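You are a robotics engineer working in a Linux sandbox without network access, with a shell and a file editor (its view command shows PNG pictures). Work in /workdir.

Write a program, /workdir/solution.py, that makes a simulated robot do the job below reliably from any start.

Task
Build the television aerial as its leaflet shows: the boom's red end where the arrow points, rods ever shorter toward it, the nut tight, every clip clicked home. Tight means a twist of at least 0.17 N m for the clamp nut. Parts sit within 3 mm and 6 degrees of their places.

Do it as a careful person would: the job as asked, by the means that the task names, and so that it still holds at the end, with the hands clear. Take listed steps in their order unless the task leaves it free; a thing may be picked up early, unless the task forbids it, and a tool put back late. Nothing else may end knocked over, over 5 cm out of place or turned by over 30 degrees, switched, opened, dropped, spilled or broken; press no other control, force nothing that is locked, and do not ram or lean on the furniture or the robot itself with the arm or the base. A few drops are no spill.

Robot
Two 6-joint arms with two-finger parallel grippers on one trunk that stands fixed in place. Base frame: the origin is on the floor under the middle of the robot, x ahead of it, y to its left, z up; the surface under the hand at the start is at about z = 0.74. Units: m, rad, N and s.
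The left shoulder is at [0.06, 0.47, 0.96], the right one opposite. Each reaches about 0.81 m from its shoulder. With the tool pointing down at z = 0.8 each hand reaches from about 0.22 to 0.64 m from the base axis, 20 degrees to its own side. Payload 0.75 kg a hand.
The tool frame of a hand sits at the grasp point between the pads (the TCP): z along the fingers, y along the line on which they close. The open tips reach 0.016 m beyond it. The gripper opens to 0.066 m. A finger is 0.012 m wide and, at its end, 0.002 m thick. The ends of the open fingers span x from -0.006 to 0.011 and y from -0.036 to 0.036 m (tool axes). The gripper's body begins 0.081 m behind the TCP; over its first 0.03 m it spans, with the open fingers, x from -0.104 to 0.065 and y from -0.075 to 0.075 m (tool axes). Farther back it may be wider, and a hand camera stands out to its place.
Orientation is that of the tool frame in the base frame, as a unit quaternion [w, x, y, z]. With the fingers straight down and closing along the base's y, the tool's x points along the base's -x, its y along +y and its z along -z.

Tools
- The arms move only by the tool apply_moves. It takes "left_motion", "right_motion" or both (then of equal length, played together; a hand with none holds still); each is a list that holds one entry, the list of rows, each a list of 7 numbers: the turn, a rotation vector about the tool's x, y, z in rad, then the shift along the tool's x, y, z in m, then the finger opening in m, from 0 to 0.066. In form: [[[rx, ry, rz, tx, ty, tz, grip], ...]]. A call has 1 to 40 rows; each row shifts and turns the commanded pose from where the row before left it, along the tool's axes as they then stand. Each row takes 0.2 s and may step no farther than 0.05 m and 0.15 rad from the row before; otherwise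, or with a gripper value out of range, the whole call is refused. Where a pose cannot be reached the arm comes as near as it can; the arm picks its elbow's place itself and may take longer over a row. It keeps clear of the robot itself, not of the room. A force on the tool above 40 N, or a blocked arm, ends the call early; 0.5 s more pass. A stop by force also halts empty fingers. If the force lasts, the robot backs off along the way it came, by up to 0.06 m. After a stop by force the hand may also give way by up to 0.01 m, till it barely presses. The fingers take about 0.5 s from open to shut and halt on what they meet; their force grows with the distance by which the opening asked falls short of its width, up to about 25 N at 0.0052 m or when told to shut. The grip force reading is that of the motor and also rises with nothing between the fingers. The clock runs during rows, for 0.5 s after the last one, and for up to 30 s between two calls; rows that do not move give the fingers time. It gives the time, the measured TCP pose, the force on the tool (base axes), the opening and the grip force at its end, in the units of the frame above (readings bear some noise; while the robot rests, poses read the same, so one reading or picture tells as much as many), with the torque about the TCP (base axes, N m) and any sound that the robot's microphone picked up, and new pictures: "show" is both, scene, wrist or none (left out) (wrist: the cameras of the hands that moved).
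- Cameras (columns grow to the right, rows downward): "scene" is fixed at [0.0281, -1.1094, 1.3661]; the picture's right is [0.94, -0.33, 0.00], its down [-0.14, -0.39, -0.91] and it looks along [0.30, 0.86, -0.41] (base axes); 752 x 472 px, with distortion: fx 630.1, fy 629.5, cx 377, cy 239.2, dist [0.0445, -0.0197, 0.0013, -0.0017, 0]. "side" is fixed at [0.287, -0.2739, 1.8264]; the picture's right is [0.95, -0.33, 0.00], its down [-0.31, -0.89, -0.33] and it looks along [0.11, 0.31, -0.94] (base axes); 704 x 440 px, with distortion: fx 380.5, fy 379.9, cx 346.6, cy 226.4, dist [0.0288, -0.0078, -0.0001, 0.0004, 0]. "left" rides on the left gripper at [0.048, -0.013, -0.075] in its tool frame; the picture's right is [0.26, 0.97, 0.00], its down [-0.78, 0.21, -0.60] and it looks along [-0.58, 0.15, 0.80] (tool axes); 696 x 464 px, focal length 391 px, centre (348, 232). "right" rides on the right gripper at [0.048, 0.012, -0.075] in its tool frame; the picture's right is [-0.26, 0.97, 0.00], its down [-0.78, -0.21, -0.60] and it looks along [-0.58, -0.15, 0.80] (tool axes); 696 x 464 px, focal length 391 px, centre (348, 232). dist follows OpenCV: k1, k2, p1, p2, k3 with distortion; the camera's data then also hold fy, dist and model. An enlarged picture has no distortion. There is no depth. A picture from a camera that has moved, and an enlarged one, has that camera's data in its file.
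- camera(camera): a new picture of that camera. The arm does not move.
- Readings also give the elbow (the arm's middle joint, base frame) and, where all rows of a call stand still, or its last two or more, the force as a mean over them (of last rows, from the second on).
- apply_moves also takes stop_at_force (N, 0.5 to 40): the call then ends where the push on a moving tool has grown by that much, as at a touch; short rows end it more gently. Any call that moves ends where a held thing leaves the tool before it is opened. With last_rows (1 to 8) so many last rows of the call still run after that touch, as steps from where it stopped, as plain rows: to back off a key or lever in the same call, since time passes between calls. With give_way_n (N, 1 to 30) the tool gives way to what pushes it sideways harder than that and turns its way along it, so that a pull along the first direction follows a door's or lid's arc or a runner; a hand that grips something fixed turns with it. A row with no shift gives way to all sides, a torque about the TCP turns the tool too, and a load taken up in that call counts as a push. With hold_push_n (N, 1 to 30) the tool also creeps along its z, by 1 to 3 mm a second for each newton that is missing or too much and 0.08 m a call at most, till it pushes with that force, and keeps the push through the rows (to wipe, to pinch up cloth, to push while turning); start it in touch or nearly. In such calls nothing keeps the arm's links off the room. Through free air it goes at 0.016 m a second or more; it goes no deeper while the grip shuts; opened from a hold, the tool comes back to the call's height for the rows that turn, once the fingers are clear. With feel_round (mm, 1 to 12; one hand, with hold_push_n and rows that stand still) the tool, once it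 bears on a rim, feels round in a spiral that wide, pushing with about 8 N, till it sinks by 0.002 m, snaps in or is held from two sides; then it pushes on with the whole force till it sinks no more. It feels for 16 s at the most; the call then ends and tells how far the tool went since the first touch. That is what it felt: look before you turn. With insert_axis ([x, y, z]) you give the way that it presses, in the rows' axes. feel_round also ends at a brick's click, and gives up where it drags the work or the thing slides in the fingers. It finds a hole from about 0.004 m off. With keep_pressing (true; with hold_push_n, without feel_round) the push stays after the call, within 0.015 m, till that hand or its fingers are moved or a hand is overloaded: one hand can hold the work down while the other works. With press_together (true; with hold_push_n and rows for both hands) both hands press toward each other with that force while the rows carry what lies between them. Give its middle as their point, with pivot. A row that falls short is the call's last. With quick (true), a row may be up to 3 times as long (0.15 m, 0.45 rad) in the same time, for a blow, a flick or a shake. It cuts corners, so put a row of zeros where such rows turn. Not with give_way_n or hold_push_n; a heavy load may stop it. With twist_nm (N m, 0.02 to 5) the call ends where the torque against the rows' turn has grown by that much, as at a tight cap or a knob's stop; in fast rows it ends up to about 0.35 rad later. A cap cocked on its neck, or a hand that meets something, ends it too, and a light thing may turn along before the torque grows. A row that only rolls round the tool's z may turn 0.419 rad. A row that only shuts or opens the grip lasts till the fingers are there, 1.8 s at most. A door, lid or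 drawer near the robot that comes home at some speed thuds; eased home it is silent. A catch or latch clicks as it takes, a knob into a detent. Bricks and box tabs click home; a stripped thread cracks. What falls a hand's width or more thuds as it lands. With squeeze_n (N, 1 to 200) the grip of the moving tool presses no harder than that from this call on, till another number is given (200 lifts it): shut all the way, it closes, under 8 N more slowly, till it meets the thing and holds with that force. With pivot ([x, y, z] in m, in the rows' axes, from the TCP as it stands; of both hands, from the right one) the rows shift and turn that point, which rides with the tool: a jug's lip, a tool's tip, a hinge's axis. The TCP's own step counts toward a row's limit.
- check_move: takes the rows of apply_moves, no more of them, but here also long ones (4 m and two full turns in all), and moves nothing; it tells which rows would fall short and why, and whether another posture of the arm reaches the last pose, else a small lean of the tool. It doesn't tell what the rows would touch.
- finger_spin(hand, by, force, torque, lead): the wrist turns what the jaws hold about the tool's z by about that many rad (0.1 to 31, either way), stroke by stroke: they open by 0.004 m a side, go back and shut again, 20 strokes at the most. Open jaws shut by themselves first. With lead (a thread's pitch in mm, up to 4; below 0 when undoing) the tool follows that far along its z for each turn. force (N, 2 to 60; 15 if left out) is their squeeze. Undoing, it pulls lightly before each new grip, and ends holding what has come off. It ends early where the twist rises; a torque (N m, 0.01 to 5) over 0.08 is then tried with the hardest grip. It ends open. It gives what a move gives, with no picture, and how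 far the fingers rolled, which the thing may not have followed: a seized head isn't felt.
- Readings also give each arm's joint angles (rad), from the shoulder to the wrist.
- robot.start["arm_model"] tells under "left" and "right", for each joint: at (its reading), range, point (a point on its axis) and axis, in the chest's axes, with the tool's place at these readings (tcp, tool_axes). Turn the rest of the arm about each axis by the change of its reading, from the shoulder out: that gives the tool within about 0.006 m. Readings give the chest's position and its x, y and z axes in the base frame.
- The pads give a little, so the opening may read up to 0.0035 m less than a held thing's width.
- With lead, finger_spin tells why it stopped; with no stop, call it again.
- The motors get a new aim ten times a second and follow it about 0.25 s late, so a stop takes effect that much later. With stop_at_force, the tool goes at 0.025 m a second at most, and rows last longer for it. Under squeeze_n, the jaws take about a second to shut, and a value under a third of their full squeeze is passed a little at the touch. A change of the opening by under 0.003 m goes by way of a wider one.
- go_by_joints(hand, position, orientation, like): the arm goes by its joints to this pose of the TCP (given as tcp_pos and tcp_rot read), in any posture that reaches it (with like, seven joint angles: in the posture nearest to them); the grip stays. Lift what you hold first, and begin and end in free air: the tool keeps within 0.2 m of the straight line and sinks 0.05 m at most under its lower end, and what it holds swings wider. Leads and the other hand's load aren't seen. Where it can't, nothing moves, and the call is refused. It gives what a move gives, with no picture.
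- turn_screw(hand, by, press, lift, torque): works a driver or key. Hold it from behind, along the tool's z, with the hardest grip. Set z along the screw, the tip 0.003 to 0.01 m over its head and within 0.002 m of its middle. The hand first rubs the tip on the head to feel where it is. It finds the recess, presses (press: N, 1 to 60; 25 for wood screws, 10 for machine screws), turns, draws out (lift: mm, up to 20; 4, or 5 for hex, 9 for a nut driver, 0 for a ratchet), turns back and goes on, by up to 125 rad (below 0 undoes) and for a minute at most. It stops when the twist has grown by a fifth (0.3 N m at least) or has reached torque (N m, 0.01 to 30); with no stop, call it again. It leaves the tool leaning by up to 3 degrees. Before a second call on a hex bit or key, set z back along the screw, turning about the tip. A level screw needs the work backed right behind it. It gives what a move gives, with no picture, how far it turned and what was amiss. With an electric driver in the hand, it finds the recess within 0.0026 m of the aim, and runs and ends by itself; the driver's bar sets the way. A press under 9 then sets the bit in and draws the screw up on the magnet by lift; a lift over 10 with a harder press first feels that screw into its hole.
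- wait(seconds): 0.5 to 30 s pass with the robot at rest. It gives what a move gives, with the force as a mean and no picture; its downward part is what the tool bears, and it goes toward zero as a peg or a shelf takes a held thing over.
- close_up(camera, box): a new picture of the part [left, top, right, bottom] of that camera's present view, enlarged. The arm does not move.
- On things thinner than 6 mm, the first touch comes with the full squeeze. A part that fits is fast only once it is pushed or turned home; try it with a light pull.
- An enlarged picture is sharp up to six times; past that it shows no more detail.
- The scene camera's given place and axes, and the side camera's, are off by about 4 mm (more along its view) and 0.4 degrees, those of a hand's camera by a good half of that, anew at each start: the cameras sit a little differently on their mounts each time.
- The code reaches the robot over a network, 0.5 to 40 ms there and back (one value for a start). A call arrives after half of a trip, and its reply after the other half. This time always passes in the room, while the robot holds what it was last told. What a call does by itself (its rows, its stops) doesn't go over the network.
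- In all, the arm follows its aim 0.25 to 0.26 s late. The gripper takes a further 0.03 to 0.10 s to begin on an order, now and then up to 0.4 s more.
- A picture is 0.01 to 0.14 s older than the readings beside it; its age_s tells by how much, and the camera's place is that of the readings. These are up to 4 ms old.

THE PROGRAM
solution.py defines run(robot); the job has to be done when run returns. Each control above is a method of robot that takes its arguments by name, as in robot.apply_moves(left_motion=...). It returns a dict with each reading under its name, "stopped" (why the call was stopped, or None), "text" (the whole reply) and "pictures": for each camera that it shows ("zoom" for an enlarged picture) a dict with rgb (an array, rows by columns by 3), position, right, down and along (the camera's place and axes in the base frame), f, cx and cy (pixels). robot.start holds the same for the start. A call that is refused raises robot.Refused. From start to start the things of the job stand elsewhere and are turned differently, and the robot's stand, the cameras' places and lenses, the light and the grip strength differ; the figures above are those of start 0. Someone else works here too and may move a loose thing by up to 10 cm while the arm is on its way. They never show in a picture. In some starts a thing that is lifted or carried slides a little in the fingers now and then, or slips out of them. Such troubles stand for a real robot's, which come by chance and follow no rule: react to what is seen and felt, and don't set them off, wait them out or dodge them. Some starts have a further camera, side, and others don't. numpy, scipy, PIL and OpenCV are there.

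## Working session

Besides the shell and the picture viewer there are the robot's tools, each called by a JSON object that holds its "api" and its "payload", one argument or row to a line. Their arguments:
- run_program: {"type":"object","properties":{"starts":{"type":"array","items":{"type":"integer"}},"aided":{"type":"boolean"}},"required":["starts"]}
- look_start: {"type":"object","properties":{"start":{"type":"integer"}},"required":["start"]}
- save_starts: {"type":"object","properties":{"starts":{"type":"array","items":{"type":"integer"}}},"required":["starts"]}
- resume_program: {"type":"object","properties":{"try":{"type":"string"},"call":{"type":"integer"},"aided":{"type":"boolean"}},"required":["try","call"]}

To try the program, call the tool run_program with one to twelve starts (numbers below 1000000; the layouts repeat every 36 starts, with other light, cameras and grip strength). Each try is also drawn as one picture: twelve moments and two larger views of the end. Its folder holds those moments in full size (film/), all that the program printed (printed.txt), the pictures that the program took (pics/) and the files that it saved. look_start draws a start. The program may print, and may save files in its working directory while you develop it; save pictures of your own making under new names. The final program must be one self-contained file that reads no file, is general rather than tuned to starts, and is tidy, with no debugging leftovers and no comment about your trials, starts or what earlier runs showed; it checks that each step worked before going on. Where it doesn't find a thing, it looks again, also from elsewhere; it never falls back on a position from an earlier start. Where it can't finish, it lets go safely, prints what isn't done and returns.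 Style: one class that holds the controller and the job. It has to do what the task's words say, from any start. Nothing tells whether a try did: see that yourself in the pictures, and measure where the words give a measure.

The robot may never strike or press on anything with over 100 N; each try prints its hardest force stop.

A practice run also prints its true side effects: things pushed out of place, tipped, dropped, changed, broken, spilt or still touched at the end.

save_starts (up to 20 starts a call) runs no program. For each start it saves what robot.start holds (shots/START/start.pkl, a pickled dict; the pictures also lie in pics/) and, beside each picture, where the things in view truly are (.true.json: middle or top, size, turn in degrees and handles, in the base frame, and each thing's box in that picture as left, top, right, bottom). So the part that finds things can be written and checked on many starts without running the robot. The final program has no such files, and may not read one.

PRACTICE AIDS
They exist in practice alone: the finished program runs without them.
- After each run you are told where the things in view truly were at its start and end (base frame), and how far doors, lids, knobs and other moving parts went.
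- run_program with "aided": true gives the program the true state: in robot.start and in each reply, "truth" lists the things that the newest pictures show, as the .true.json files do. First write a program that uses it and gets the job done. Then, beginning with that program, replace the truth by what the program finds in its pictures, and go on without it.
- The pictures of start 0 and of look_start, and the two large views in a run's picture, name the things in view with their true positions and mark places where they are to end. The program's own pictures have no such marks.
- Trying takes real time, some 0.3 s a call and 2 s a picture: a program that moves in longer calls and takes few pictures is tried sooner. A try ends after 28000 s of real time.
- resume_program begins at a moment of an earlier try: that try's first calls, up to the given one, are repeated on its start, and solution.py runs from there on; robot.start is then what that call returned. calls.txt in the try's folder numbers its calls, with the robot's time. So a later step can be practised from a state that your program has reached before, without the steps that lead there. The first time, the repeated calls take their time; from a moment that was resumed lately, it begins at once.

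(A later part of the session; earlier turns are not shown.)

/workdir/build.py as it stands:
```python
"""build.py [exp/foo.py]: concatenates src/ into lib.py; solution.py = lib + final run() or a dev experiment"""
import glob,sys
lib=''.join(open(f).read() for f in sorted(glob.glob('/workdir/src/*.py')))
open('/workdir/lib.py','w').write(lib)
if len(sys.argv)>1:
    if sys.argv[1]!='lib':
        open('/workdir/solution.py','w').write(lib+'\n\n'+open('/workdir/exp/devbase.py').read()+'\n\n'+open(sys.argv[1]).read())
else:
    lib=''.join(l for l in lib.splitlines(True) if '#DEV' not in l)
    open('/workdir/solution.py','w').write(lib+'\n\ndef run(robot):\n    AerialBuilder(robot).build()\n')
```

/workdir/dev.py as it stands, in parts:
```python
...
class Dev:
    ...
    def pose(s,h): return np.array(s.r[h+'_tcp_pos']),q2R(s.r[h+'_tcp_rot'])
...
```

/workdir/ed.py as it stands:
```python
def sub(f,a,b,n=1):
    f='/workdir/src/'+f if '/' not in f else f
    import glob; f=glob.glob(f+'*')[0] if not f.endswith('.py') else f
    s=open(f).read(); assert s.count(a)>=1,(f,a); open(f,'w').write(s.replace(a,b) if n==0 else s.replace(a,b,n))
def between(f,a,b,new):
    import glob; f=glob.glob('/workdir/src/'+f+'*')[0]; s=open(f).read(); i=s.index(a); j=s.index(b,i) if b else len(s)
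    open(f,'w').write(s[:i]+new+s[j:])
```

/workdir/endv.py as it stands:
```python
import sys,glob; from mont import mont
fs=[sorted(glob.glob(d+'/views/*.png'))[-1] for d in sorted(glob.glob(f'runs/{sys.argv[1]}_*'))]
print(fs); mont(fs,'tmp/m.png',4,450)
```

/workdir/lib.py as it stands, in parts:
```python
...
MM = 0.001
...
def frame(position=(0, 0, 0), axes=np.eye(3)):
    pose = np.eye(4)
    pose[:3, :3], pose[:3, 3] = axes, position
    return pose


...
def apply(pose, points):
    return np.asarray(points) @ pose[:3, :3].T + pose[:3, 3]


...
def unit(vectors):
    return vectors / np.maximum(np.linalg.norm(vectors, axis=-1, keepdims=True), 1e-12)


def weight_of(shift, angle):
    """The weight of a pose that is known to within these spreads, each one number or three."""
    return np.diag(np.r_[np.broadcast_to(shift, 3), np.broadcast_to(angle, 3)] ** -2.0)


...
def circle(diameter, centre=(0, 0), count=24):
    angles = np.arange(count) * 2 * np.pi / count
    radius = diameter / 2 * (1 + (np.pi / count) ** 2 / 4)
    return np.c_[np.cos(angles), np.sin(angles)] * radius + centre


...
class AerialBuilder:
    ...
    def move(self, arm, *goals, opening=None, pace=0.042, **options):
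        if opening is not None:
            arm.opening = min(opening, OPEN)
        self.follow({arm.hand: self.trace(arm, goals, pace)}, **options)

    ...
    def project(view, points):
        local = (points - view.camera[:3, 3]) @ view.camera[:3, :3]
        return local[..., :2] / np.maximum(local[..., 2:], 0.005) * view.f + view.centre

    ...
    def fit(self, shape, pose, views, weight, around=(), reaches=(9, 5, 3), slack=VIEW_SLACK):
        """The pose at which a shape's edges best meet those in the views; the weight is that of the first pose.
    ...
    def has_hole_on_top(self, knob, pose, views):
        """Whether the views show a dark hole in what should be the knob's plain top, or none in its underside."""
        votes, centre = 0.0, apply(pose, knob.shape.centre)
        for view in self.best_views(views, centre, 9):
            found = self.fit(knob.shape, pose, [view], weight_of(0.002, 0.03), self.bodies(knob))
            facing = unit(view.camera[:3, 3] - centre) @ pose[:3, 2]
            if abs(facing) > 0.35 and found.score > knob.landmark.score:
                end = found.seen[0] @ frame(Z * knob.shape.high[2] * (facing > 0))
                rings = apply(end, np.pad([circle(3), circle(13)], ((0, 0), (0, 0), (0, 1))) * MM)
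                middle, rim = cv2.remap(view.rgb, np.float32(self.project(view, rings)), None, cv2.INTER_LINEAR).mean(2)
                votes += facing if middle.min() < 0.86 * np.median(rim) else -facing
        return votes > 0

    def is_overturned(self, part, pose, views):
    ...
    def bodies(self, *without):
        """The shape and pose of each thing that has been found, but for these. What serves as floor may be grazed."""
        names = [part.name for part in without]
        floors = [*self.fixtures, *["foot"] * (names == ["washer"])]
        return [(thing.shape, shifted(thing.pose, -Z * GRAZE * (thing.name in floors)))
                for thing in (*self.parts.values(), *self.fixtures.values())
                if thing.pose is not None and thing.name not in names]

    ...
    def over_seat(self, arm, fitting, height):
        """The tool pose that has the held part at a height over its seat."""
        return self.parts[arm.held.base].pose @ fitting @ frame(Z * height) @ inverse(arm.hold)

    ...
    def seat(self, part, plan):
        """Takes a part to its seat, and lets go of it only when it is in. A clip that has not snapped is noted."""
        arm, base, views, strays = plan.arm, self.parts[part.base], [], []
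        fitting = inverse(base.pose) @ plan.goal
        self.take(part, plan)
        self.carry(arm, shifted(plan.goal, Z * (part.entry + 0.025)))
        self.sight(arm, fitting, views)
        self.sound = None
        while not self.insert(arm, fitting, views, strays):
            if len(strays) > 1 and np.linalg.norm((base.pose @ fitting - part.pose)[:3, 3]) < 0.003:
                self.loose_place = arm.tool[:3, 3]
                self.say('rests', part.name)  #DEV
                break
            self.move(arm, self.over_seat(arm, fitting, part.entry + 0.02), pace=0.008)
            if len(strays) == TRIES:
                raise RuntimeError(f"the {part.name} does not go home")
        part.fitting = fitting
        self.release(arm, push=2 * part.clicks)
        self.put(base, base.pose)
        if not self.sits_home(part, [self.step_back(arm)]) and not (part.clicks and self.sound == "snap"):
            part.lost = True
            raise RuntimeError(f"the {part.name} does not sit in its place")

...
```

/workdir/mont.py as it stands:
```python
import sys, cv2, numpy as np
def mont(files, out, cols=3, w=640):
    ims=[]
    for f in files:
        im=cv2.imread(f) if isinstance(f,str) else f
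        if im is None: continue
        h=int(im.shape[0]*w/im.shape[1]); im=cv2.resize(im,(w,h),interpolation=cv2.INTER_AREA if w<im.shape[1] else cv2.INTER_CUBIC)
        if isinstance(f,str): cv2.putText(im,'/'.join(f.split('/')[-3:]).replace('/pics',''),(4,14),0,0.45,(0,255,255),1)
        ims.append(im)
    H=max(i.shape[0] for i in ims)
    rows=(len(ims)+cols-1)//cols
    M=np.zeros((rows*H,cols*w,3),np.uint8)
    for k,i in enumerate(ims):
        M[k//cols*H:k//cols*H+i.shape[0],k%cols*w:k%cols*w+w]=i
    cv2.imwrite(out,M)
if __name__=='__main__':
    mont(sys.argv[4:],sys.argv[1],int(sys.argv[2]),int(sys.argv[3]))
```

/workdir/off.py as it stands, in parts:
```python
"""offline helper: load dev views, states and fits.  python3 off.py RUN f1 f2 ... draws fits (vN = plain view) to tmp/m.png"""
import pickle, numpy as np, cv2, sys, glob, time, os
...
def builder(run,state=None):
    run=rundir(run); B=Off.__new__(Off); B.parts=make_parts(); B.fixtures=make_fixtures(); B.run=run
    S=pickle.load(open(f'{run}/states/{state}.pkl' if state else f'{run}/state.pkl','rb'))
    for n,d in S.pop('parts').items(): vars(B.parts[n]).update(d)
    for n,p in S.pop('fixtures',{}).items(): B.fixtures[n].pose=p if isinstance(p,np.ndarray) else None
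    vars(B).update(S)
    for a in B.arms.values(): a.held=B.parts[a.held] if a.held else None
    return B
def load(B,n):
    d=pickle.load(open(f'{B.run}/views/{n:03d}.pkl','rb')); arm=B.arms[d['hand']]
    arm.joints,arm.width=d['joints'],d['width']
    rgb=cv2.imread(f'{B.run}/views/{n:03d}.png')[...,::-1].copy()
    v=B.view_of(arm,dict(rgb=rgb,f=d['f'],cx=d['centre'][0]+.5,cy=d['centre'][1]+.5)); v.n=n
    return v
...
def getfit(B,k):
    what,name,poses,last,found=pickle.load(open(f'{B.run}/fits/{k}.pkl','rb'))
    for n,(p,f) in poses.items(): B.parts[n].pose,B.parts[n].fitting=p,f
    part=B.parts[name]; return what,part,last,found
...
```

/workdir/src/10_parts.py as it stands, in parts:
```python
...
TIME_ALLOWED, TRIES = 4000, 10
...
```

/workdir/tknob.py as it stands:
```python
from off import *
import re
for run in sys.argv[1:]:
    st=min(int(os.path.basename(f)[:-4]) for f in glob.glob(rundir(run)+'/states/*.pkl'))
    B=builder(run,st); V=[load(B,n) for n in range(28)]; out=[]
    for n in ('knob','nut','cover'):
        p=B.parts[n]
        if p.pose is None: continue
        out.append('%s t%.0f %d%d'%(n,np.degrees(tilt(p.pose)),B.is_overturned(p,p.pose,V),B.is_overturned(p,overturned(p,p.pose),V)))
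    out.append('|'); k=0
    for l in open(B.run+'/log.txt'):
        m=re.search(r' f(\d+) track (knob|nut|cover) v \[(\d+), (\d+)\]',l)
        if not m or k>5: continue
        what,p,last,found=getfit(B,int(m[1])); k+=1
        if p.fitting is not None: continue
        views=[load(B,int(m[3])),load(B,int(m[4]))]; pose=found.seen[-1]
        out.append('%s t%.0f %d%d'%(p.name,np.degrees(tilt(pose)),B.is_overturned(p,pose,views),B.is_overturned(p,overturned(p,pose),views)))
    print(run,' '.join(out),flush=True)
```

```bash
cd /workdir && grep -c CAMERA runs/051_*/log.txt | tr '\n' ' '; sed -n '322,340p' runs/051_start30/calls.txt | cut -c1-200; grep "^c3\(2[2-9]\|3[0-9]\) " runs/051_start30/readings.txt | cut -c1-140; cat src/40_motion.py | sed -n 1,70p; grep -v "SAVED\|   off\|stroke\|settle\|hold\|track foot" runs/051_start30/log.txt | cut -c1-150 | awk -F'[[ ]' '$2>955 && $2<990' | head -40
```

```text
runs/051_start28/log.txt:0 runs/051_start29/log.txt:0 runs/051_start30/log.txt:0 runs/051_start31/log.txt:0 runs/051_start32/log.txt:0 runs/051_start56/log.txt:0 runs/051_start60/log.txt:0 runs/051_start63/log.txt:0 322 680.1 s camera
323 682.4 s apply_moves
324 682.4 s camera
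325 683.7 s apply_moves
326 683.8 s camera
327 685.0 s apply_moves
328 685.1 s camera
329 686.3 s apply_moves
330 686.4 s camera
331 687.8 s apply_moves
332 687.8 s camera
333 689.3 s apply_moves
334 689.4 s camera
335 690.8 s apply_moves
336 690.9 s camera
337 692.5 s apply_moves
338 693.7 s apply_moves
339 693.7 s camera
340 696.2 s apply_moves
c322 680.0 r [ 423.7 -182.4  845.8] F [-6.1 -4.5  2. ] T [-9. 32. -2.] q [36.5 29.6 89.   4.3 62.1 35.9] w 10.8 33
c324 682.4 r [ 425.1 -183.   834.3] F [2.1 2.3 4.9] T [-25.  24.   9.] q [36.3 30.7 89.5  4.3 60.3 35.9] w 10.8 33
c326 683.7 r [ 424.9 -183.5  832.3] F [3.7 1.8 5.4] T [-15.  26.   1.] q [36.3 30.9 89.7  4.3 60.  35.9] w 10.8 32
c328 685.0 r [ 424.8 -183.6  831.8] F [9.  6.2 5.5] T [-21.  16.   3.] q [36.3 30.9 89.8  4.3 59.8 35.9] w 10.8 33
c330 686.3 r [ 424.6 -183.6  831.1] F [-2.  -1.5  4.1] T [ 15. -48. -12.] q [36.3 30.9 89.9  4.3 59.7 36. ] w 10.8 33
c332 687.8 r [ 424.5 -183.7  831.1] F [ 8.3  4.1 10.3] T [-9.  3. -3.] q [36.3 30.9 89.9  4.3 59.7 36. ] w 10.8 32
c334 689.3 r [ 424.6 -183.7  831.1] F [ 0.5 -0.3 11. ] T [ 22. -46.  -7.] q [36.3 30.9 89.9  4.3 59.7 36. ] w 10.8 33
c336 690.8 r [ 424.6 -183.7  831.1] F [10.   5.9 14.3] T [-15.  16.  -7.] q [36.3 30.9 89.9  4.3 59.7 36. ] w 10.8 33
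c338 692.5 r [ 422.1 -183.3  857.8] F [ 0.2 -0.1 -6.6] T [ 14. -32.   0.] q [36.5 28.3 88.7  4.4 63.8 36. ] w 10.8 34
c339 693.7 r [ 422.5 -182.4  850.9] F [1.7 2.1 4.5] T [-25.  26.   2.] q [36.5 28.9 89.1  4.5 62.5 35.8] w 10.8 33

    # ------------------------------------------------------------ kinematics

    def read(self, reply):
        """Takes in the readings of a reply."""
        self.reply = reply
        for hand, arm in self.arms.items():
            joints = np.delete(reply[hand + "_joint angles"], 2) * JOINT_SIGNS[hand]
            miss = reply[hand + "_tcp_pos"] - arm.shoulder - chain(joints)[0][:3, 3]
            moves = jacobian(joints)[:3]
            arm.joints = joints + moves.T @ np.linalg.solve(moves @ moves.T + 0.2 * np.eye(3), miss)
            arm.width = reply[hand + "_width"]
            arm.tool = self.tool_pose(arm, arm.joints)
            if arm.held:
                self.put(arm.held, arm.tool @ arm.hold)
        self.listen(reply)

    def listen(self, reply):
        """Keeps count of the clips that are in, by their sounds."""
        for self.sound in re.findall(r"\b(?:snap|pop)", " ".join(re.findall("heard.*", reply["text"]))):
            arm = min(self.arms.values(), key=lambda arm: arm.tool[2, 3])
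            if self.sound == "snap":
                self.clicks = min(self.clicks + 1, len(self.clips()) + bool(arm.held and arm.held.fitting is None))
            else:
                self.clicks, self.pops, self.loose_place = self.clicks - 1, self.pops + 1, arm.tool[:3, 3]

    @staticmethod
    def joint_error(joints, calibration):
        return calibration[:6] + np.r_[0, calibration[12:], 0] * gravity_load(joints)

    def tool_pose(self, arm, joints, calibration=None):
        """Where the tool truly is at these joint readings."""
        calibration = arm.calibration if calibration is None else calibration
        return shifted(chain(joints + self.joint_error(joints, calibration))[0], arm.shoulder)

    @staticmethod
    def camera_mount(arm, calibration=None):
        return nudged(np.eye(4), (arm.calibration if calibration is None else calibration)[6:12]) @ arm.mount

    @staticmethod
    def within_reach(arm, tool):
        """The pose, drawn level toward the shoulder as far as the arm needs."""
        wrist = tool[:3, 3] - tool[:3, 2] * WRIST - arm.shoulder
        excess = max(np.hypot(*wrist[:2]) - np.sqrt(REACH ** 2 - wrist[2] ** 2), 0)
        return shifted(tool, -excess * unit(wrist * [1, 1, 0]))

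    def joints_for(self, arm, tool):
        """The joint readings at which the tool truly has this pose, or comes nearest to it."""
        joints = solve_joints(self.within_reach(arm, tool)[:3, 3] - arm.shoulder, tool[:3, :3])
        joints -= self.joint_error(joints - arm.calibration[:6], arm.calibration)
        return np.clip(wrap(joints), JOINT_LOW, JOINT_HIGH)

    # ---------------------------------------------------------------- motion

    def trace(self, arm, goals, pace=0.042):
        """Joint angles, one set a row, along straight lines through the goal poses."""
        path = [arm.joints]
        for goal in goals:
            first, last = path[-1], self.joints_for(arm, goal)
            origin, end = self.tool_pose(arm, first), self.tool_pose(arm, last)
            shift = end[:3, 3] - origin[:3, 3]
            between = [chain(first + share * (last - first))[0] for share in np.linspace(0, 1, 5)]
            angle = sum(np.linalg.norm(difference(a, b)[3:]) for a, b in zip(between, between[1:]))
            count = int(np.ceil(max(np.linalg.norm(shift) / pace, angle / min(0.135, 5 * pace), 1)))
            shares = list(np.arange(1, count + 1) / count)
            if goal is goals[-1] and max(np.linalg.norm(shift), angle / 5) / count > 0.012:
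                shares.insert(-1, 1 - 0.2 / count)
            for share in shares:
                blend = first + share * (last - first)
                joints = self.joints_for(arm, frame(origin[:3, 3] + share * shift, self.tool_pose(arm, blend)[:3, :3]))
[965.5 c505] sight blue director [-1.  -1.8 32.2  3.7  3.4  3. ]
[966.7 c507] sight blue director [ 0.5 -0.5 16.1  1.9  3.   1. ]
[969.2 c509] sight blue director [-0.3  0.   0.6 -5.5 -7.4 -6.2]
[970.7 c511] sight blue director [ 0.  -0.  -0.2 -6.2 -7.2 -5.7]
[972.0 c513] sight blue director [ 0.1 -0.  -0.2 -6.5 -6.1 -5.2]
[973.6 c515] sight blue director [ 0.1 -0.  -0.2 -5.9 -7.6 -6. ]
[975.2 c517] sight blue director [ 0.1 -0.  -0.2 -5.6 -5.7 -5.2]
[976.7 c519] sight blue director [ 0.1 -0.  -0.2 -4.4 -5.  -5.9]
[978.5 c520]    ROBOT ['heard: pop']
[979.4 c522] sight blue director [-0.  -2.1 15.4  6.9 -1.3 -9.9]
[980.7 c524] sight blue director [-0.1 -1.  14.2 -1.2  1.9 -5.7]
[983.1 c526] sight blue director [-0.4 -0.1  1.9 -9.8 -5.9 -3.5]
[984.5 c527]    ROBOT ['heard: snap']
[988.6 c531]  f270 check blue director v [199] 0.56 of 127 [-0.2  1.  -2.8 29.3 -9.1 -8.9]
[988.6 c531] DONE blue director
[988.6 c531] press blue director 6 7
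```

```bash
cd /workdir && cat > tmp/t7.py <<'E'
from off import *
B=builder('051_start63'); ims=[]
for k in (44,46,48,53):
    what,part,last,found=getfit(B,k); pose=found.seen[-1]; centre=apply(pose,part.shape.centre)
    for n in last[1]:
        view=load(B,n); f=B.fit(part.shape,pose,[view],weight_of(0.002,0.03),B.bodies(part))
        facing=unit(view.camera[:3,3]-centre)@pose[:3,2]
        end=f.seen[0]@frame(Z*part.shape.high[2]*(facing>0))
        rings=apply(end,np.pad([circle(3),circle(13)],((0,0),(0,0),(0,1)))*MM); px=B.project(view,rings)
        middle,rim=cv2.remap(view.rgb,np.float32(px),None,cv2.INTER_LINEAR).mean(2)
        c=B.project(view,centre); im=cv2.resize(cv2.getRectSubPix(view.rgb[...,::-1].copy(),(120,120),tuple(map(float,c))),None,fx=3,fy=3,interpolation=cv2.INTER_CUBIC)
        for p in px.reshape(-1,2)[::2]: cv2.circle(im,tuple(int(x) for x in (p-c+60)*3),1,(0,0,255))
        cv2.putText(im,'v%d %.2f %.2f s%.2f'%(n,facing,middle.min()/np.median(rim),f.score),(4,16),0,.55,(0,255,255),2); ims.append(im)
mont(ims,'tmp/m.png',4,360)
E
python3 tmp/t7.py
```

```text
(no output)
```

View /workdir/tmp/m.png

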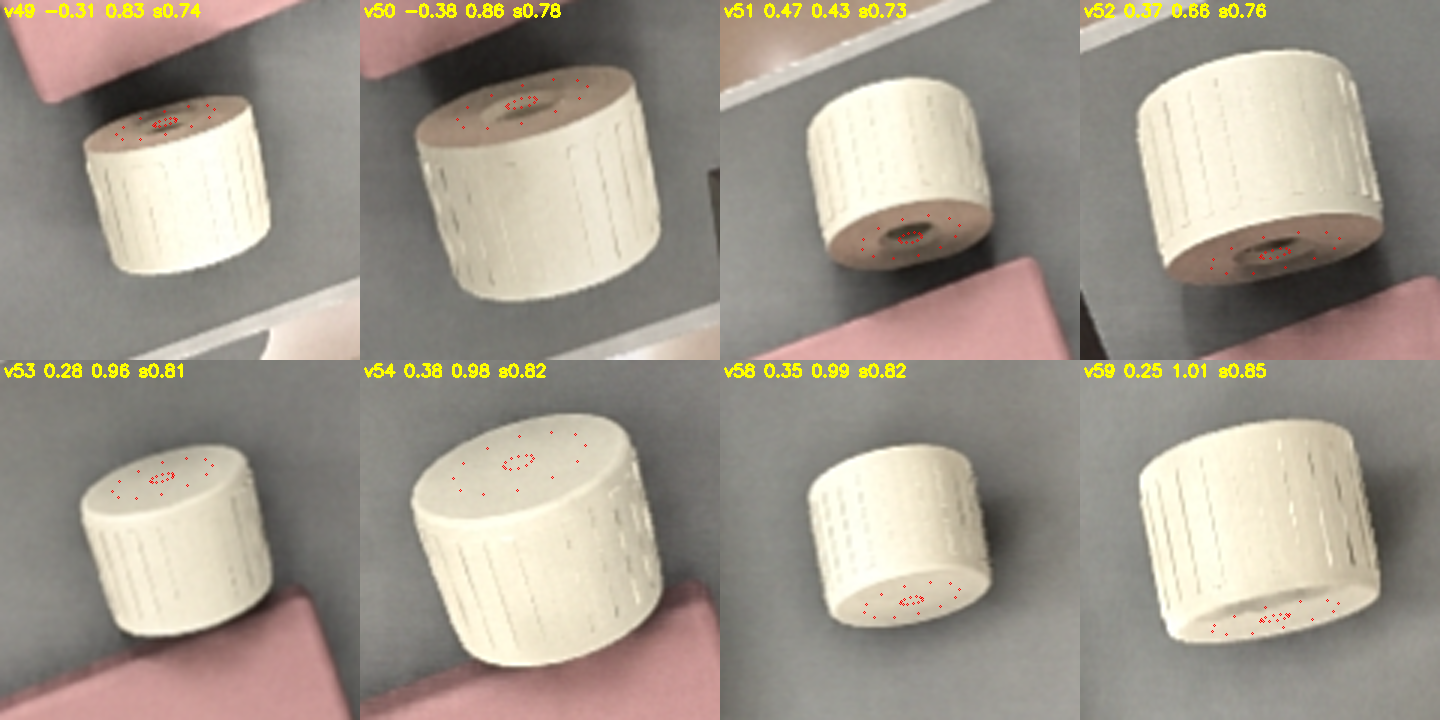

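```bash
cd /workdir && cat > tmp/e71.py <<'E'
from ed import *
sub('57', '''                votes += facing if middle.min() < 0.86 * np.median(rim) else -facing
        return votes > 0
''', '''                votes += facing * np.clip((0.9 - middle.min() / np.median(rim)) / 0.07, -1, 1)
        return votes > 0.2
''')
sub('70', '''            self.move(arm, self.over_seat(arm, fitting, part.entry + 0.02), pace=0.008)
            if len(strays) == TRIES:''', '''            # A clip that pops as it is lifted for another try had gone in unheard.
            pops = self.pops
            self.move(arm, self.over_seat(arm, fitting, part.entry + 0.02), pace=0.008)
            self.clicks += part.clicks and self.pops > pops
            if len(strays) == TRIES:''')
E
python3 tmp/e71.py && python3 build.py lib && export OMP_NUM_THREADS=1 && python3 tknob.py runs/051_start63 runs/050_start24 runs/050_start27 runs/051_start32 && python3 endv.py 051
```

```text
runs/051_start63 knob t87 01 nut t0 01 cover t0 01 | knob t90 01 knob t90 10 knob t89 01 knob t90 00 knob t0 01 nut t0 01
runs/050_start24 knob t90 10 nut t0 01 cover t11 01 | knob t90 00 knob t90 00 knob t90 10 knob t0 10 knob t0 10 knob t0 10
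runs/050_start27 knob t87 01 nut t0 01 cover t0 01 | knob t90 00 knob t89 00 knob t89 00 knob t89 00 knob t90 00 knob t90 00
runs/051_start32 knob t25 01 nut t0 01 cover t11 01 | nut t0 01 knob t26 01 nut t0 01 cover t11 01
['runs/051_start28/views/255.png', 'runs/051_start29/views/234.png', 'runs/051_start30/views/286.png', 'runs/051_start31/views/270.png', 'runs/051_start32/views/244.png', 'runs/051_start56/views/265.png', 'runs/051_start60/views/224.png', 'runs/051_start63/views/298.png']
```

View /workdir/tmp/m.png

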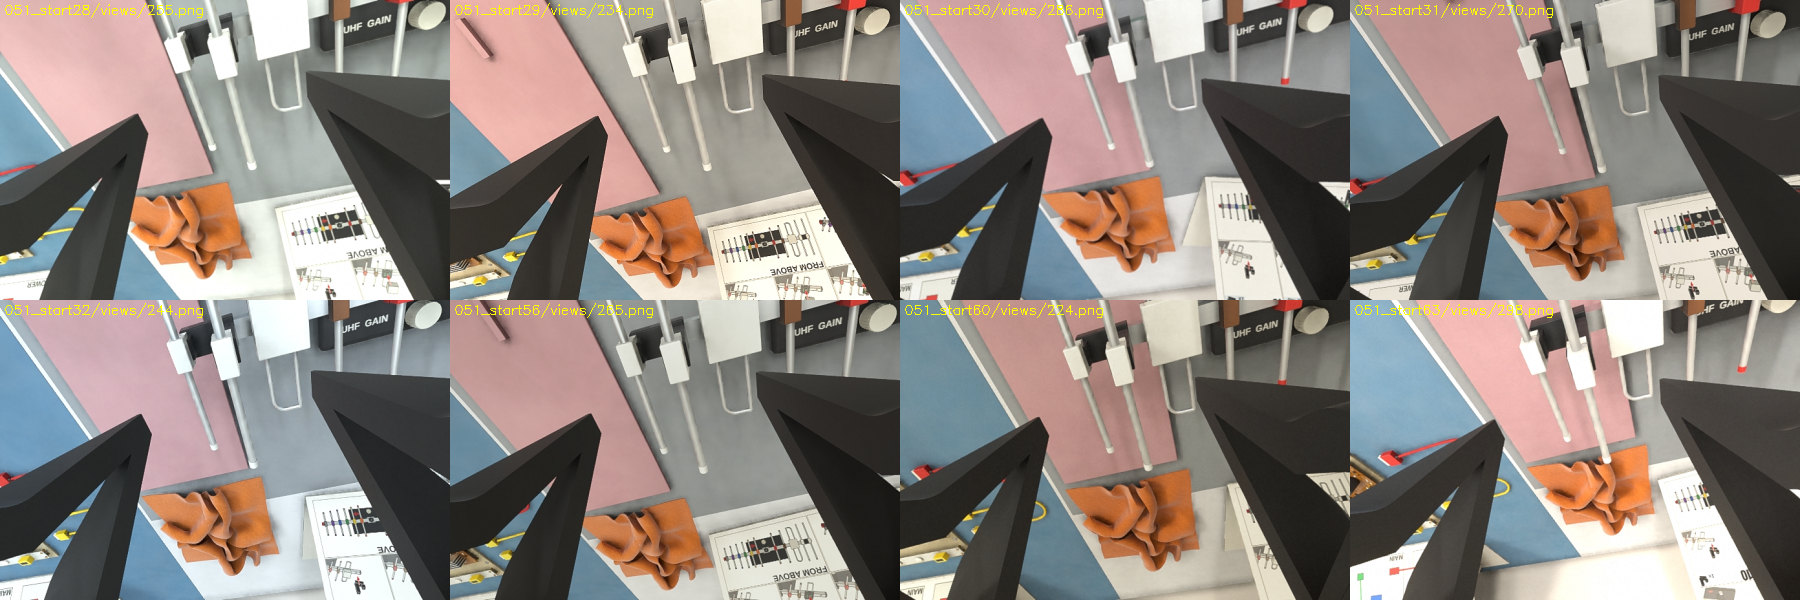

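```bash
cd /workdir && export OMP_NUM_THREADS=1 && (python3 tplan.py 1 2 3 4 5 6 7 8 9 10 > tmp/tp1.txt 2>&1 & python3 tplan.py 11 12 13 14 15 16 17 18 19 > tmp/tp2.txt 2>&1; wait); cat tmp/tp1.txt tmp/tp2.txt | sed 's/.*| [0-9]*s |//' | cut -c1-220
```

```text
 red:l3(0,0)->318,44,-1 brown:l4(15,15)->319,69,-31 blue:l60(0,0)->469,91,-131 blue:l13(30,54)->473,341,-121 bracket:l13(38,38)->542,-35,29
 red:l1(7,8)->333,-11,0 blue:l17(41,41)->407,239,60
 red:l1(0,0)->302,-19,-2 brown:l1(0,0)->302,-19,-2 blue:l16(50,50)->539,272,-122
 red:l2(7,8)->352,-20,171 brown:l1(7,8)->352,-20,-9 orange:l6(30,30)->348,-45,-9 green:l13(22,22) bracket:r16(30,30)
 nut:r9(53,38) red:l1(0,0)->314,4,-175 brown:l1(0,0)->314,4,5 orange:l7(21,21)->314,4,5
 red:l16(50,34)->276,21,-2 brown:l1(2,15)->324,-30,-2 green:l9(30,30)->357,194,-2 purple:l62(10,10)->354,119,-95 purple:l13(30,54)->334,270,28
 red:l1(0,0)->311,35,178 brown:l7(22,20)->311,35,-2 grey:l16(54,54)->445,381,-122
 brown:l1(0,0)->308,47,150 grey:l12(42,42)->357,222,-90 balun:r12(15,15)
 red:l1(0,0)->319,-11,-4 brown:l33(30,30)->273,43,-4 blue:l6(20,20)->447,356,-94 bracket:r22(30,30)->418,-369,-4
 red:l2(8,8)->332,-11,-1 brown:l2(8,8)->333,14,-1 orange:l10(31,31)->283,14,-1 yellow:l1(0,0)->333,14,179 blue:l38(31,54)->484,187,89
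 red:l3(22,22)->323,-15,3 brown:l1(7,8)->322,9,3 orange:l13(41,41)->319,59,33
 nut:r13(30,60) red:l1(0,0)->323,0,178 brown:l1(0,0)->323,0,-2 green:l9(25,25)->511,343,178
 red:l1(0,0)->333,36,0 brown:l2(15,15)->333,-14,0 orange:l1(0,0)->333,36,0 blue:l28(37,37)->531,287,-180 bracket:r6(30,30)->510,-363,0
 red:l1(0,0)->328,33,-180 brown:l1(0,0)->328,33,-180 bracket:r8(41,46)->504,-266,0
 red:l1(0,0)->334,0,1 brown:l1(0,0)->334,0,-179 orange:l19(30,30)->334,25,1 yellow:l1(0,0)->334,25,1 blue:l10(31,31)->333,75,1
 red:l1(0,0)->332,6,178 brown:l1(0,0)->332,6,178 orange:l9(30,30)->332,6,88 high:r14(30,30)->415,-422,88
 red:l1(0,0)->332,-7,-4 brown:l2(15,15)->330,-32,-4
 red:l4(22,22)->317,-51,-5 brown:l1(7,8)->319,-27,175 green:l11(0,0)
 red:l1(6,8)->315,-1,-176 brown:l1(0,0)->313,23,4 orange:l8(25,25)->318,-51,-26
```

```bash
cd /workdir && cat src/00_head.py src/30_class.py; sed -n 70,200p src/40_motion.py; cat src/65_foot.py
```

```text
"""Builds the television aerial as its leaflet shows.

The arms calibrate themselves on a survey with the hand cameras. Each part is
then found by fitting a model of it to the pictures, gripped, measured again in
the fingers, steered to its seat by sight, pressed home and checked.
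"""
import re
from contextlib import contextmanager
from functools import partial
from types import SimpleNamespace as Record

import cv2
import numpy as np
from scipy.sparse import csr_matrix
from scipy.spatial.transform import Rotation

MM = 0.001
X, Y, Z = np.eye(3)


# ---------------------------------------------------------------- geometry

def turn(vector):
    """Rotation matrix of a rotation vector."""
    return cv2.Rodrigues(np.asarray(vector, float))[0]


def turn_vector(matrix):
    return Rotation.from_matrix(matrix[:3, :3]).as_rotvec()


def frame(position=(0, 0, 0), axes=np.eye(3)):
    pose = np.eye(4)
    pose[:3, :3], pose[:3, 3] = axes, position
    return pose


def inverse(pose):
    return frame(-pose[:3, :3].T @ pose[:3, 3], pose[:3, :3].T)


def apply(pose, points):
    return np.asarray(points) @ pose[:3, :3].T + pose[:3, 3]


def apply_each(poses, points):
    return points @ np.swapaxes(poses[..., :3, :3], -1, -2) + poses[..., None, :3, 3]


def shifted(pose, shift):
    return frame(pose[:3, 3] + shift, pose[:3, :3])


def nudged(pose, step):
    """The pose shifted by step[:3] and turned about its origin by step[3:]."""
    return frame(pose[:3, 3] + step[:3], turn(step[3:]) @ pose[:3, :3])


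def difference(goal, pose):
    """The step that nudges the pose to the goal."""
    return np.r_[goal[:3, 3] - pose[:3, 3], turn_vector(goal[:3, :3] @ pose[:3, :3].T)]


def unit(vectors):
    return vectors / np.maximum(np.linalg.norm(vectors, axis=-1, keepdims=True), 1e-12)


def weight_of(shift, angle):
    """The weight of a pose that is known to within these spreads, each one number or three."""
    return np.diag(np.r_[np.broadcast_to(shift, 3), np.broadcast_to(angle, 3)] ** -2.0)


def weight_at(weight, pivot, pose):
    """A weight that is given in the pivot's frame, restated for steps that nudge the pose."""
    back = pivot[:3, :3].T
    lever = np.cross(np.eye(3), pivot[:3, 3] - pose[:3, 3]).T
    change = np.block([[back, back @ lever], [np.zeros((3, 3)), back]])
    return change.T @ weight @ change


def heading(pose):
    return np.arctan2(pose[..., 1, 0] - pose[..., 0, 1], pose[..., 0, 0] + pose[..., 1, 1])


def tilt(pose):
    return np.arccos(np.clip(pose[..., 2, 2], -1, 1))


def upright(axis):
    """The turn that brings an axis upright."""
    across = np.cross(axis, Z) if axis[2] > -0.999 else Y
    return unit(across) * np.arccos(np.clip(axis[2], -1, 1))


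def lean_of(pose):
    """The turn that would bring the pose's steepest axis upright."""
    steepest = np.argmax(np.abs(pose[2, :3]))
    return upright(pose[:3, steepest] * np.sign(pose[2, steepest]))


def wrap(angle):
    return (angle + np.pi) % (2 * np.pi) - np.pi


# --------------------------------------------------------------- the robot

HANDS = ("left", "right")
OPEN = 0.066
DOWN = np.diag([-1.0, 1.0, -1.0])
UPPER_ARM = np.array([0.05955, 0.0, 0.3])
FOREARM, WRIST = 0.3, 0.19974
# The top front edge of the trunk that bears the arms.
TRUNK_EDGE = np.array([0.19, 0.0, 0.83])
# Near full stretch the friction of the joints reads as a great force, so the arm is kept short of it.
REACH = np.linalg.norm(UPPER_ARM) + FOREARM - 0.007
JOINT_SIGNS = {"left": np.array([-1, 1, 1, -1, 1, -1]), "right": np.ones(6)}
JOINT_LOW = np.array([-3.0, -1.75, 0.3, -1.5, 0.2, -2.98])
JOINT_HIGH = np.array([3.0, 1.21, 3.0, 1.5, 2.15, 2.98])
STIFFNESS = np.array([160.0, 265.0, 227.0, 55.0, 70.0, 10.4])
# Spread of the calibration: joint zeros, camera shift, camera turn, joint flex.
CALIBRATION_SPREAD = np.array([0.016, 0.012, 0.012, 0.05, 0.03, 0.05]
                              + [0.0002] * 3 + [0.003] * 3 + [0.001, 0.002, 0.015, 0.015])
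# How far a thing may seem shifted and turned in one view, as the arm is never quite where it reads.
VIEW_SLACK = np.array([0.0006] * 3 + [0.003] * 3)


def chain(joints):
    """The tool's pose from the shoulder, and a point and axis of every joint."""
    waist = turn(Z * joints[0])
    upper = waist @ turn(Y * joints[1])
    fore = upper @ turn(Y * joints[2])
    rolled = fore @ turn(Z * joints[3])
    tool = rolled @ turn(Y * joints[4]) @ turn(Z * joints[5])
    elbow = upper @ UPPER_ARM
    wrist = elbow + fore[:, 2] * FOREARM
    points = np.array([np.zeros(3), np.zeros(3), elbow, wrist, wrist, wrist])
    axes = np.array([Z, waist[:, 1], waist[:, 1], fore[:, 2], rolled[:, 1], tool[:, 2]])
    return frame(wrist + tool[:, 2] * WRIST, tool), points, axes


def jacobian(joints):
    tool, points, axes = chain(joints)
    return np.vstack([np.cross(axes, tool[:3, 3] - points).T, axes.T])


def gravity_load(joints):
    """Rough torque of the arm's own weight on each joint."""
    tool, points, axes = chain(joints)
    masses = ((0.65 * points[2], 0.8, 2), ((points[2] + points[3]) / 2, 0.75, 3),
              (points[3] + 0.09 * tool[:3, 2], 0.85, 6))
    load = np.zeros(6)
    for centre, mass, count in masses:
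        lever = centre - points[:count]
        load[:count] += 9.81 * mass * (lever[:, 0] * axes[:count, 1] - lever[:, 1] * axes[:count, 0])
    return load


def solve_joints(position, axes):
    """Elbow-up joint angles for tool poses from the shoulder, or as near as the arm gets."""
    wrist = position - axes[..., 2] * WRIST
    upper, offset = np.linalg.norm(UPPER_ARM), np.arctan2(UPPER_ARM[0], UPPER_ARM[2])
    distance = np.clip(np.linalg.norm(wrist, axis=-1), 0.05, REACH + 0.002)
    bend = np.arccos((distance ** 2 - upper ** 2 - FOREARM ** 2) / (2 * upper * FOREARM))
    waist = np.arctan2(wrist[..., 1], wrist[..., 0])
    shoulder = (np.arctan2(np.hypot(wrist[..., 0], wrist[..., 1]), wrist[..., 2]) - offset
                - np.arctan2(FOREARM * np.sin(bend), upper + FOREARM * np.cos(bend)))
    fore = Rotation.from_euler("ZY", np.stack([waist, shoulder + bend + offset], -1)).as_matrix()
    rest = np.swapaxes(fore, -1, -2) @ axes
    return np.stack([waist, shoulder, bend + offset, np.arctan2(rest[..., 1, 2], rest[..., 0, 2]),
                     tilt(rest), np.arctan2(rest[..., 2, 1], -rest[..., 2, 0])], -1)


def dead_band(joints):
    """How far each motor's aim is from its joint while that turns backward, and forward."""
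    load = abs(gravity_load(joints)[1])
    return np.array([[-2, -12 - 4.2 * load, -11, -2, -4, -2.5], [2, -0.8 * load, 0, 2, 2, 2]]) * 0.001


class AerialBuilder:
    """The controller of both arms, and the job."""

    def __init__(self, robot):
        self.robot = robot
        self.sited, self.tight, self.refitted = False, False, None
        # The last sound of a clip, where the last one came loose, how many are in, and how many have popped out.
        self.sound, self.loose_place, self.clicks, self.pops = None, np.zeros(3), 0, 0
        self.arms = {}
        start = robot.start
        for hand in HANDS:
            w, *xyz = start[hand + "_tcp_rot"]
            tool = frame(start[hand + "_tcp_pos"], Rotation.from_quat([*xyz, w]).as_matrix())
            picture = start["pictures"].get(hand) or robot.camera(camera=hand)["pictures"][hand]
            axes = np.array([picture["right"], picture["down"], picture["along"]]).T
            camera = frame(picture["position"], Rotation.from_matrix(axes).as_matrix())
            shoulder = np.add(start["chest position"], start["arm_model"][hand]["point"][1])
            self.arms[hand] = Record(
                hand=hand, side=np.sign(shoulder[1]), shoulder=shoulder,
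                mount=inverse(tool) @ camera, calibration=np.zeros(len(CALIBRATION_SPREAD)),
                slack=np.zeros(6), opening=OPEN, held=None, parked=False, cast=np.ones(3))
        self.parts, self.fixtures = make_parts(), make_fixtures()
        self.table, self.station = TABLE, 0.0
        self.read(start)
                joints = self.joints_for(arm, frame(origin[:3, 3] + share * shift, self.tool_pose(arm, blend)[:3, :3]))
                joints[5] = np.clip(blend[5] + wrap(joints[5] - blend[5]), JOINT_LOW[5], JOINT_HIGH[5])
                path.append(joints)
        return path[1:]

    @staticmethod
    def rows_for(arm, path, rest):
        """Rows that lead each motor's aim by its dead band; the last goal, its lead, and each joint's last stroke.

        To rest, the aims end in the middle of the dead band, where the joints do not creep."""
        joints, slack = arm.joints, arm.slack
        pose, strokes, aims, rows = chain(joints + slack)[0], np.zeros(6), [], []
        for goal in path:
            change = np.where(np.abs(goal - joints) > 0.0004, goal - joints, 0)
            strokes = np.where(change * strokes < 0, 0, strokes) + change
            slack = np.where(change == 0, slack, np.where(change < 0, *dead_band(goal)))
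            if not aims and np.abs(slack - arm.slack).max() > 0.008:
                aims.append(joints + slack)
            joints = joints + change
            aims.append(joints + slack)
        if rest:
            slack = dead_band(joints).mean(0)
            aims += [aims[-1], aims[-1], joints + slack]
        for aim in aims:
            step, pose = inverse(pose) @ chain(aim)[0], chain(aim)[0]
            rotation, shift = turn_vector(step), step[:3, 3]
            count = int(max(np.linalg.norm(shift) / 0.0495, np.linalg.norm(rotation) / 0.149)) + 1
            for index in range(count):
                local = turn(rotation * index / count).T @ shift / count
                rows.append([*map(float, rotation / count), *map(float, local), float(arm.opening)])
        return rows, joints, slack, strokes

    def follow(self, paths, touching=False, rest=False, show="none", **options):
        """Plays a joint path for each hand given."""
        plans = {hand: self.rows_for(self.arms[hand], path, rest) for hand, path in paths.items()}
        length = max(len(plan[0]) for plan in plans.values())
        for first in range(0, length, 40):
            motions = {}
            for hand, (rows, *_) in plans.items():
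                still = [[0.0] * 6 + [float(self.arms[hand].opening)]] * (length - len(rows))
                motions[hand + "_motion"] = [(rows + still)[first:first + 40]]
            self.read(self.robot.apply_moves(**motions, show=show if first + 40 >= length else "none", **options))
            if self.reply["stopped"]:
                break
        for hand, (_, goal, lead, strokes) in plans.items():
            arm = self.arms[hand]
            band, short = dead_band(arm.joints), goal - arm.joints
            arm.slack, arm.parked = lead + short, False
            if self.reply["stopped"]:
                arm.slack = band.mean(0)
            elif not (touching or rest and self.is_borne(arm)):
                has_moved = (strokes != 0) & (np.abs(strokes) - short * np.sign(strokes) > 0.001)
                arm.slack = np.where(has_moved, lead + np.clip(0.7 * short, -0.005, 0.005),
                                     np.clip(arm.slack, band[0] - 0.005, band[1] + 0.005))
        if self.reply["stopped"] and "twist_nm" not in options:
            raise RuntimeError(f"the arm was stopped: {self.reply['stopped']}")

    def move(self, arm, *goals, opening=None, pace=0.042, **options):
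        if opening is not None:
            arm.opening = min(opening, OPEN)
        self.follow({arm.hand: self.trace(arm, goals, pace)}, **options)

    def set_opening(self, arm, opening, rows=1, **options):
        arm.opening = min(opening, OPEN)
        self.follow({arm.hand: [arm.joints] * rows}, touching=True, **options)

    def relax(self, arm):
        """Stops pressing on whatever the tool touches."""
        self.follow({arm.hand: [arm.joints]}, touching=True, rest=True)

    def is_borne(self, arm):
        """Whether something bears the hand up, with the arm at rest."""
        return self.reply[arm.hand + "_ft_force"][2] > 4.5

    def settle(self, arm, goal):
        """Goes gently to a pose close by, again where the arm's scatter leaves it off, but no lower than a touch."""
        miss = np.zeros(3)
        for tolerance in np.linspace(0.0012, 0.0027, 6):
            self.move(arm, shifted(goal, np.clip(0.4 * miss, -MM, MM)), pace=0.008, rest=True)
            self.say('   settle', difference(goal, arm.tool) * 1e3, self.reply[arm.hand + '_ft_force'][2])  #DEV
            if self.is_borne(arm):
                self.relax(arm)
                goal, tolerance = shifted(goal, Z * (arm.tool - goal)[2, 3]), 0.0027
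            miss = (goal - arm.tool)[:3, 3]
            if np.abs(miss).max() < tolerance:
                return

    # ------------------------------------------------------- placing the foot

    def foot_gaps(self, poses, thing):
        """How far the foot's plate is from a thing, at each of these level poses."""
        points = apply(thing.pose, thing.shape.skin[::len(thing.shape.skin) // 200 + 1])
        places = poses[..., 0, 3] + 1j * poses[..., 1, 3]
        local = np.complex64(points[:, 0] + 1j * points[:, 1] - places[..., None])
        local *= np.exp(-1j * heading(poses))[..., None]
        length, width, _ = self.parts["foot"].shape.high
        return np.maximum(np.abs(local.real) - length, np.abs(local.imag) - width).min(-1)

    def in_the_way(self, paths, thing, margin):
        """Whether the foot closes in on a thing along each of these paths."""
        gaps = self.foot_gaps(paths, thing)
        return gaps.min(-1) < np.minimum(margin, gaps[..., 0] - 0.002)

    def site_costs(self, poses, margin):
        """How poor a site to build at each pose of the foot is.

        The arrow points left, and the foot is as far left as the right hand still gets over knob and nut."""
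        spans = np.linalg.norm((poses @ self.parts["knob"].seat)[:, :2, 3] - self.arms["right"].shoulder[:2], axis=1)
        costs = ((np.maximum(spans - 0.55, 0) / 0.015) ** 2 + (wrap(heading(poses) - 1.53) / 0.15) ** 2
                 - 30 * poses[:, 1, 3] + 20 * poses[:, 0, 3])
        for fixture in self.fixtures.values():
            costs += 1000 * np.maximum(margin - self.foot_gaps(poses, fixture), 0)
        return costs

    def sites(self):
        """The good sites to build at, the best first, and their costs."""
        poses = spread_over(np.arange(0.39, 0.54, 0.005), np.arange(-0.16, 0.02, 0.01), np.radians((80, 85, 90, 95)))
        poses[:, 2, 3] = self.table
        costs = self.site_costs(poses, 0.014)
        order = np.argsort(costs)[:(costs < costs.min() + 1.2).sum()]
        return poses[order], costs[order]

    def next_leg(self, sites, site_costs, stuck):
        """The best slide of the foot to one of the sites, or to where that is easier from, if any."""
        foot = self.parts["foot"]
        goals = spread_over(np.arange(0.42, 0.57, 0.02), np.arange(-0.15, 0.16, 0.03) + self.station / 2,
                            [*np.radians(np.arange(0, 360, 15)), heading(foot.pose)])
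        yaws = np.abs(wrap(heading(goals) - heading(sites[0])))
        spun = np.stack([goals @ frame(axes=turn(Z * angle)) for angle in np.radians(range(0, 180, 30))], 1)
        hemmed = np.any([self.foot_gaps(spun, fixture).min(1) < 0.008 for fixture in self.fixtures.values()], 0)
        distances = np.linalg.norm(goals[:, :2, 3] - sites[0, :2, 3], axis=1)
        costs = np.r_[site_costs - site_costs[0], 14 + 8 * yaws + 40 * distances + 10 * hemmed * (yaws > 0.3)]
        goals = np.concatenate([sites, goals])
        goals[:, 2, 3] = foot.pose[2, 3]
        for thing in (*self.fixtures.values(), *stuck):
            clear = ~self.in_the_way(glide(foot.pose, goals), thing, 0.008)
            goals, costs = goals[clear], costs[clear]
        paths = glide(foot.pose, goals)
        costs[np.abs(goals - foot.pose).max((1, 2)) < 0.03] += 10
        for part in self.loose_parts():
            costs += 2 * self.in_the_way(paths, part, 0.01)
        grips = self.pickups(foot)
        return self.cheapest(foot, grips, goals, grips.cost + self.strain(paths[:, 1:], grips).max(1) + costs[:, None])

    def loose_parts(self):
        """The parts that lie on the bench, the largest first."""
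        parts = [part for part in self.parts.values() if part.base and part.pose is not None and part.fitting is None]
        return sorted(parts, key=lambda part: -part.shape.radius)

    def keep_out(self, part, site, swept):
        """Where a part should not lie: in the foot's way, or under what will have been built when its turn comes."""
        earlier = list(self.parts.values())[:list(self.parts).index(part.name)]
        future = {other.name: self.home(other, site) for other in earlier}
        built = self.relief([(other.shape, future[other.name]) for other in earlier])
        room = cv2.distanceTransform(np.uint8(built == 0), cv2.DIST_L2, 5) * CELL
        return Record(floor=widened(swept, 0.008), air=room < 0.035, room=room, future=future)

    def gets_hemmed_in(self, part, keep_out):
        """Whether what is built before it will make a part hard to get at."""
        room = keep_out.room[cells_of(part.pose[:3, 3])]
        if not 0.025 < room < 0.08:
            return room < 0.08
        with self.supposing(keep_out.future):
            plan = self.plan_in_place(part)
        return not plan or plan.cost > 3

    def foot_step(self):
        """The next step in bringing the foot to a site and clearing that: a part and its plan, or none when done."""
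        foot, (sites, costs), stuck = self.parts["foot"], self.sites(), []
        begun = self.parts["boom"].fitting is not None
        there = self.site_costs(foot.pose[None], 0.0)[0] < costs[0] + (6 if begun else 2.5)
        while True:
            leg = None if there else self.next_leg(sites, costs, stuck)
            if not (leg or there or begun):
                raise RuntimeError("the foot cannot be drawn to where the arms can build on it")
            path = glide(foot.pose, (leg.goal if leg else foot.pose)[None])[0]
            site = sites[0] if leg and self.site_costs(path[-1:], 0.0)[0] > costs[0] + 2.5 else path[-1]
            swept = self.relief([(foot.shape, pose) for pose in (*path, *glide(path[-1], site[None])[0])])
            for part in self.loose_parts():
                self.level(part)
                blocks, keep_out = leg and self.in_the_way(path, part, 0.01), self.keep_out(part, site, swept)
                needs_cradle = part.name == "boom" and tilt(part.pose) > 0.8
                if blocks or needs_cradle or self.gets_hemmed_in(part, keep_out):
                    plan = part.shifts < 2 + 2 * bool(blocks) and self.stage(part, self.seats(part, site), keep_out)
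                    if plan:
                        return part, plan
                    if blocks:
                        stuck.append(part)
                        break
            else:
                return (foot, leg) if leg else None
```

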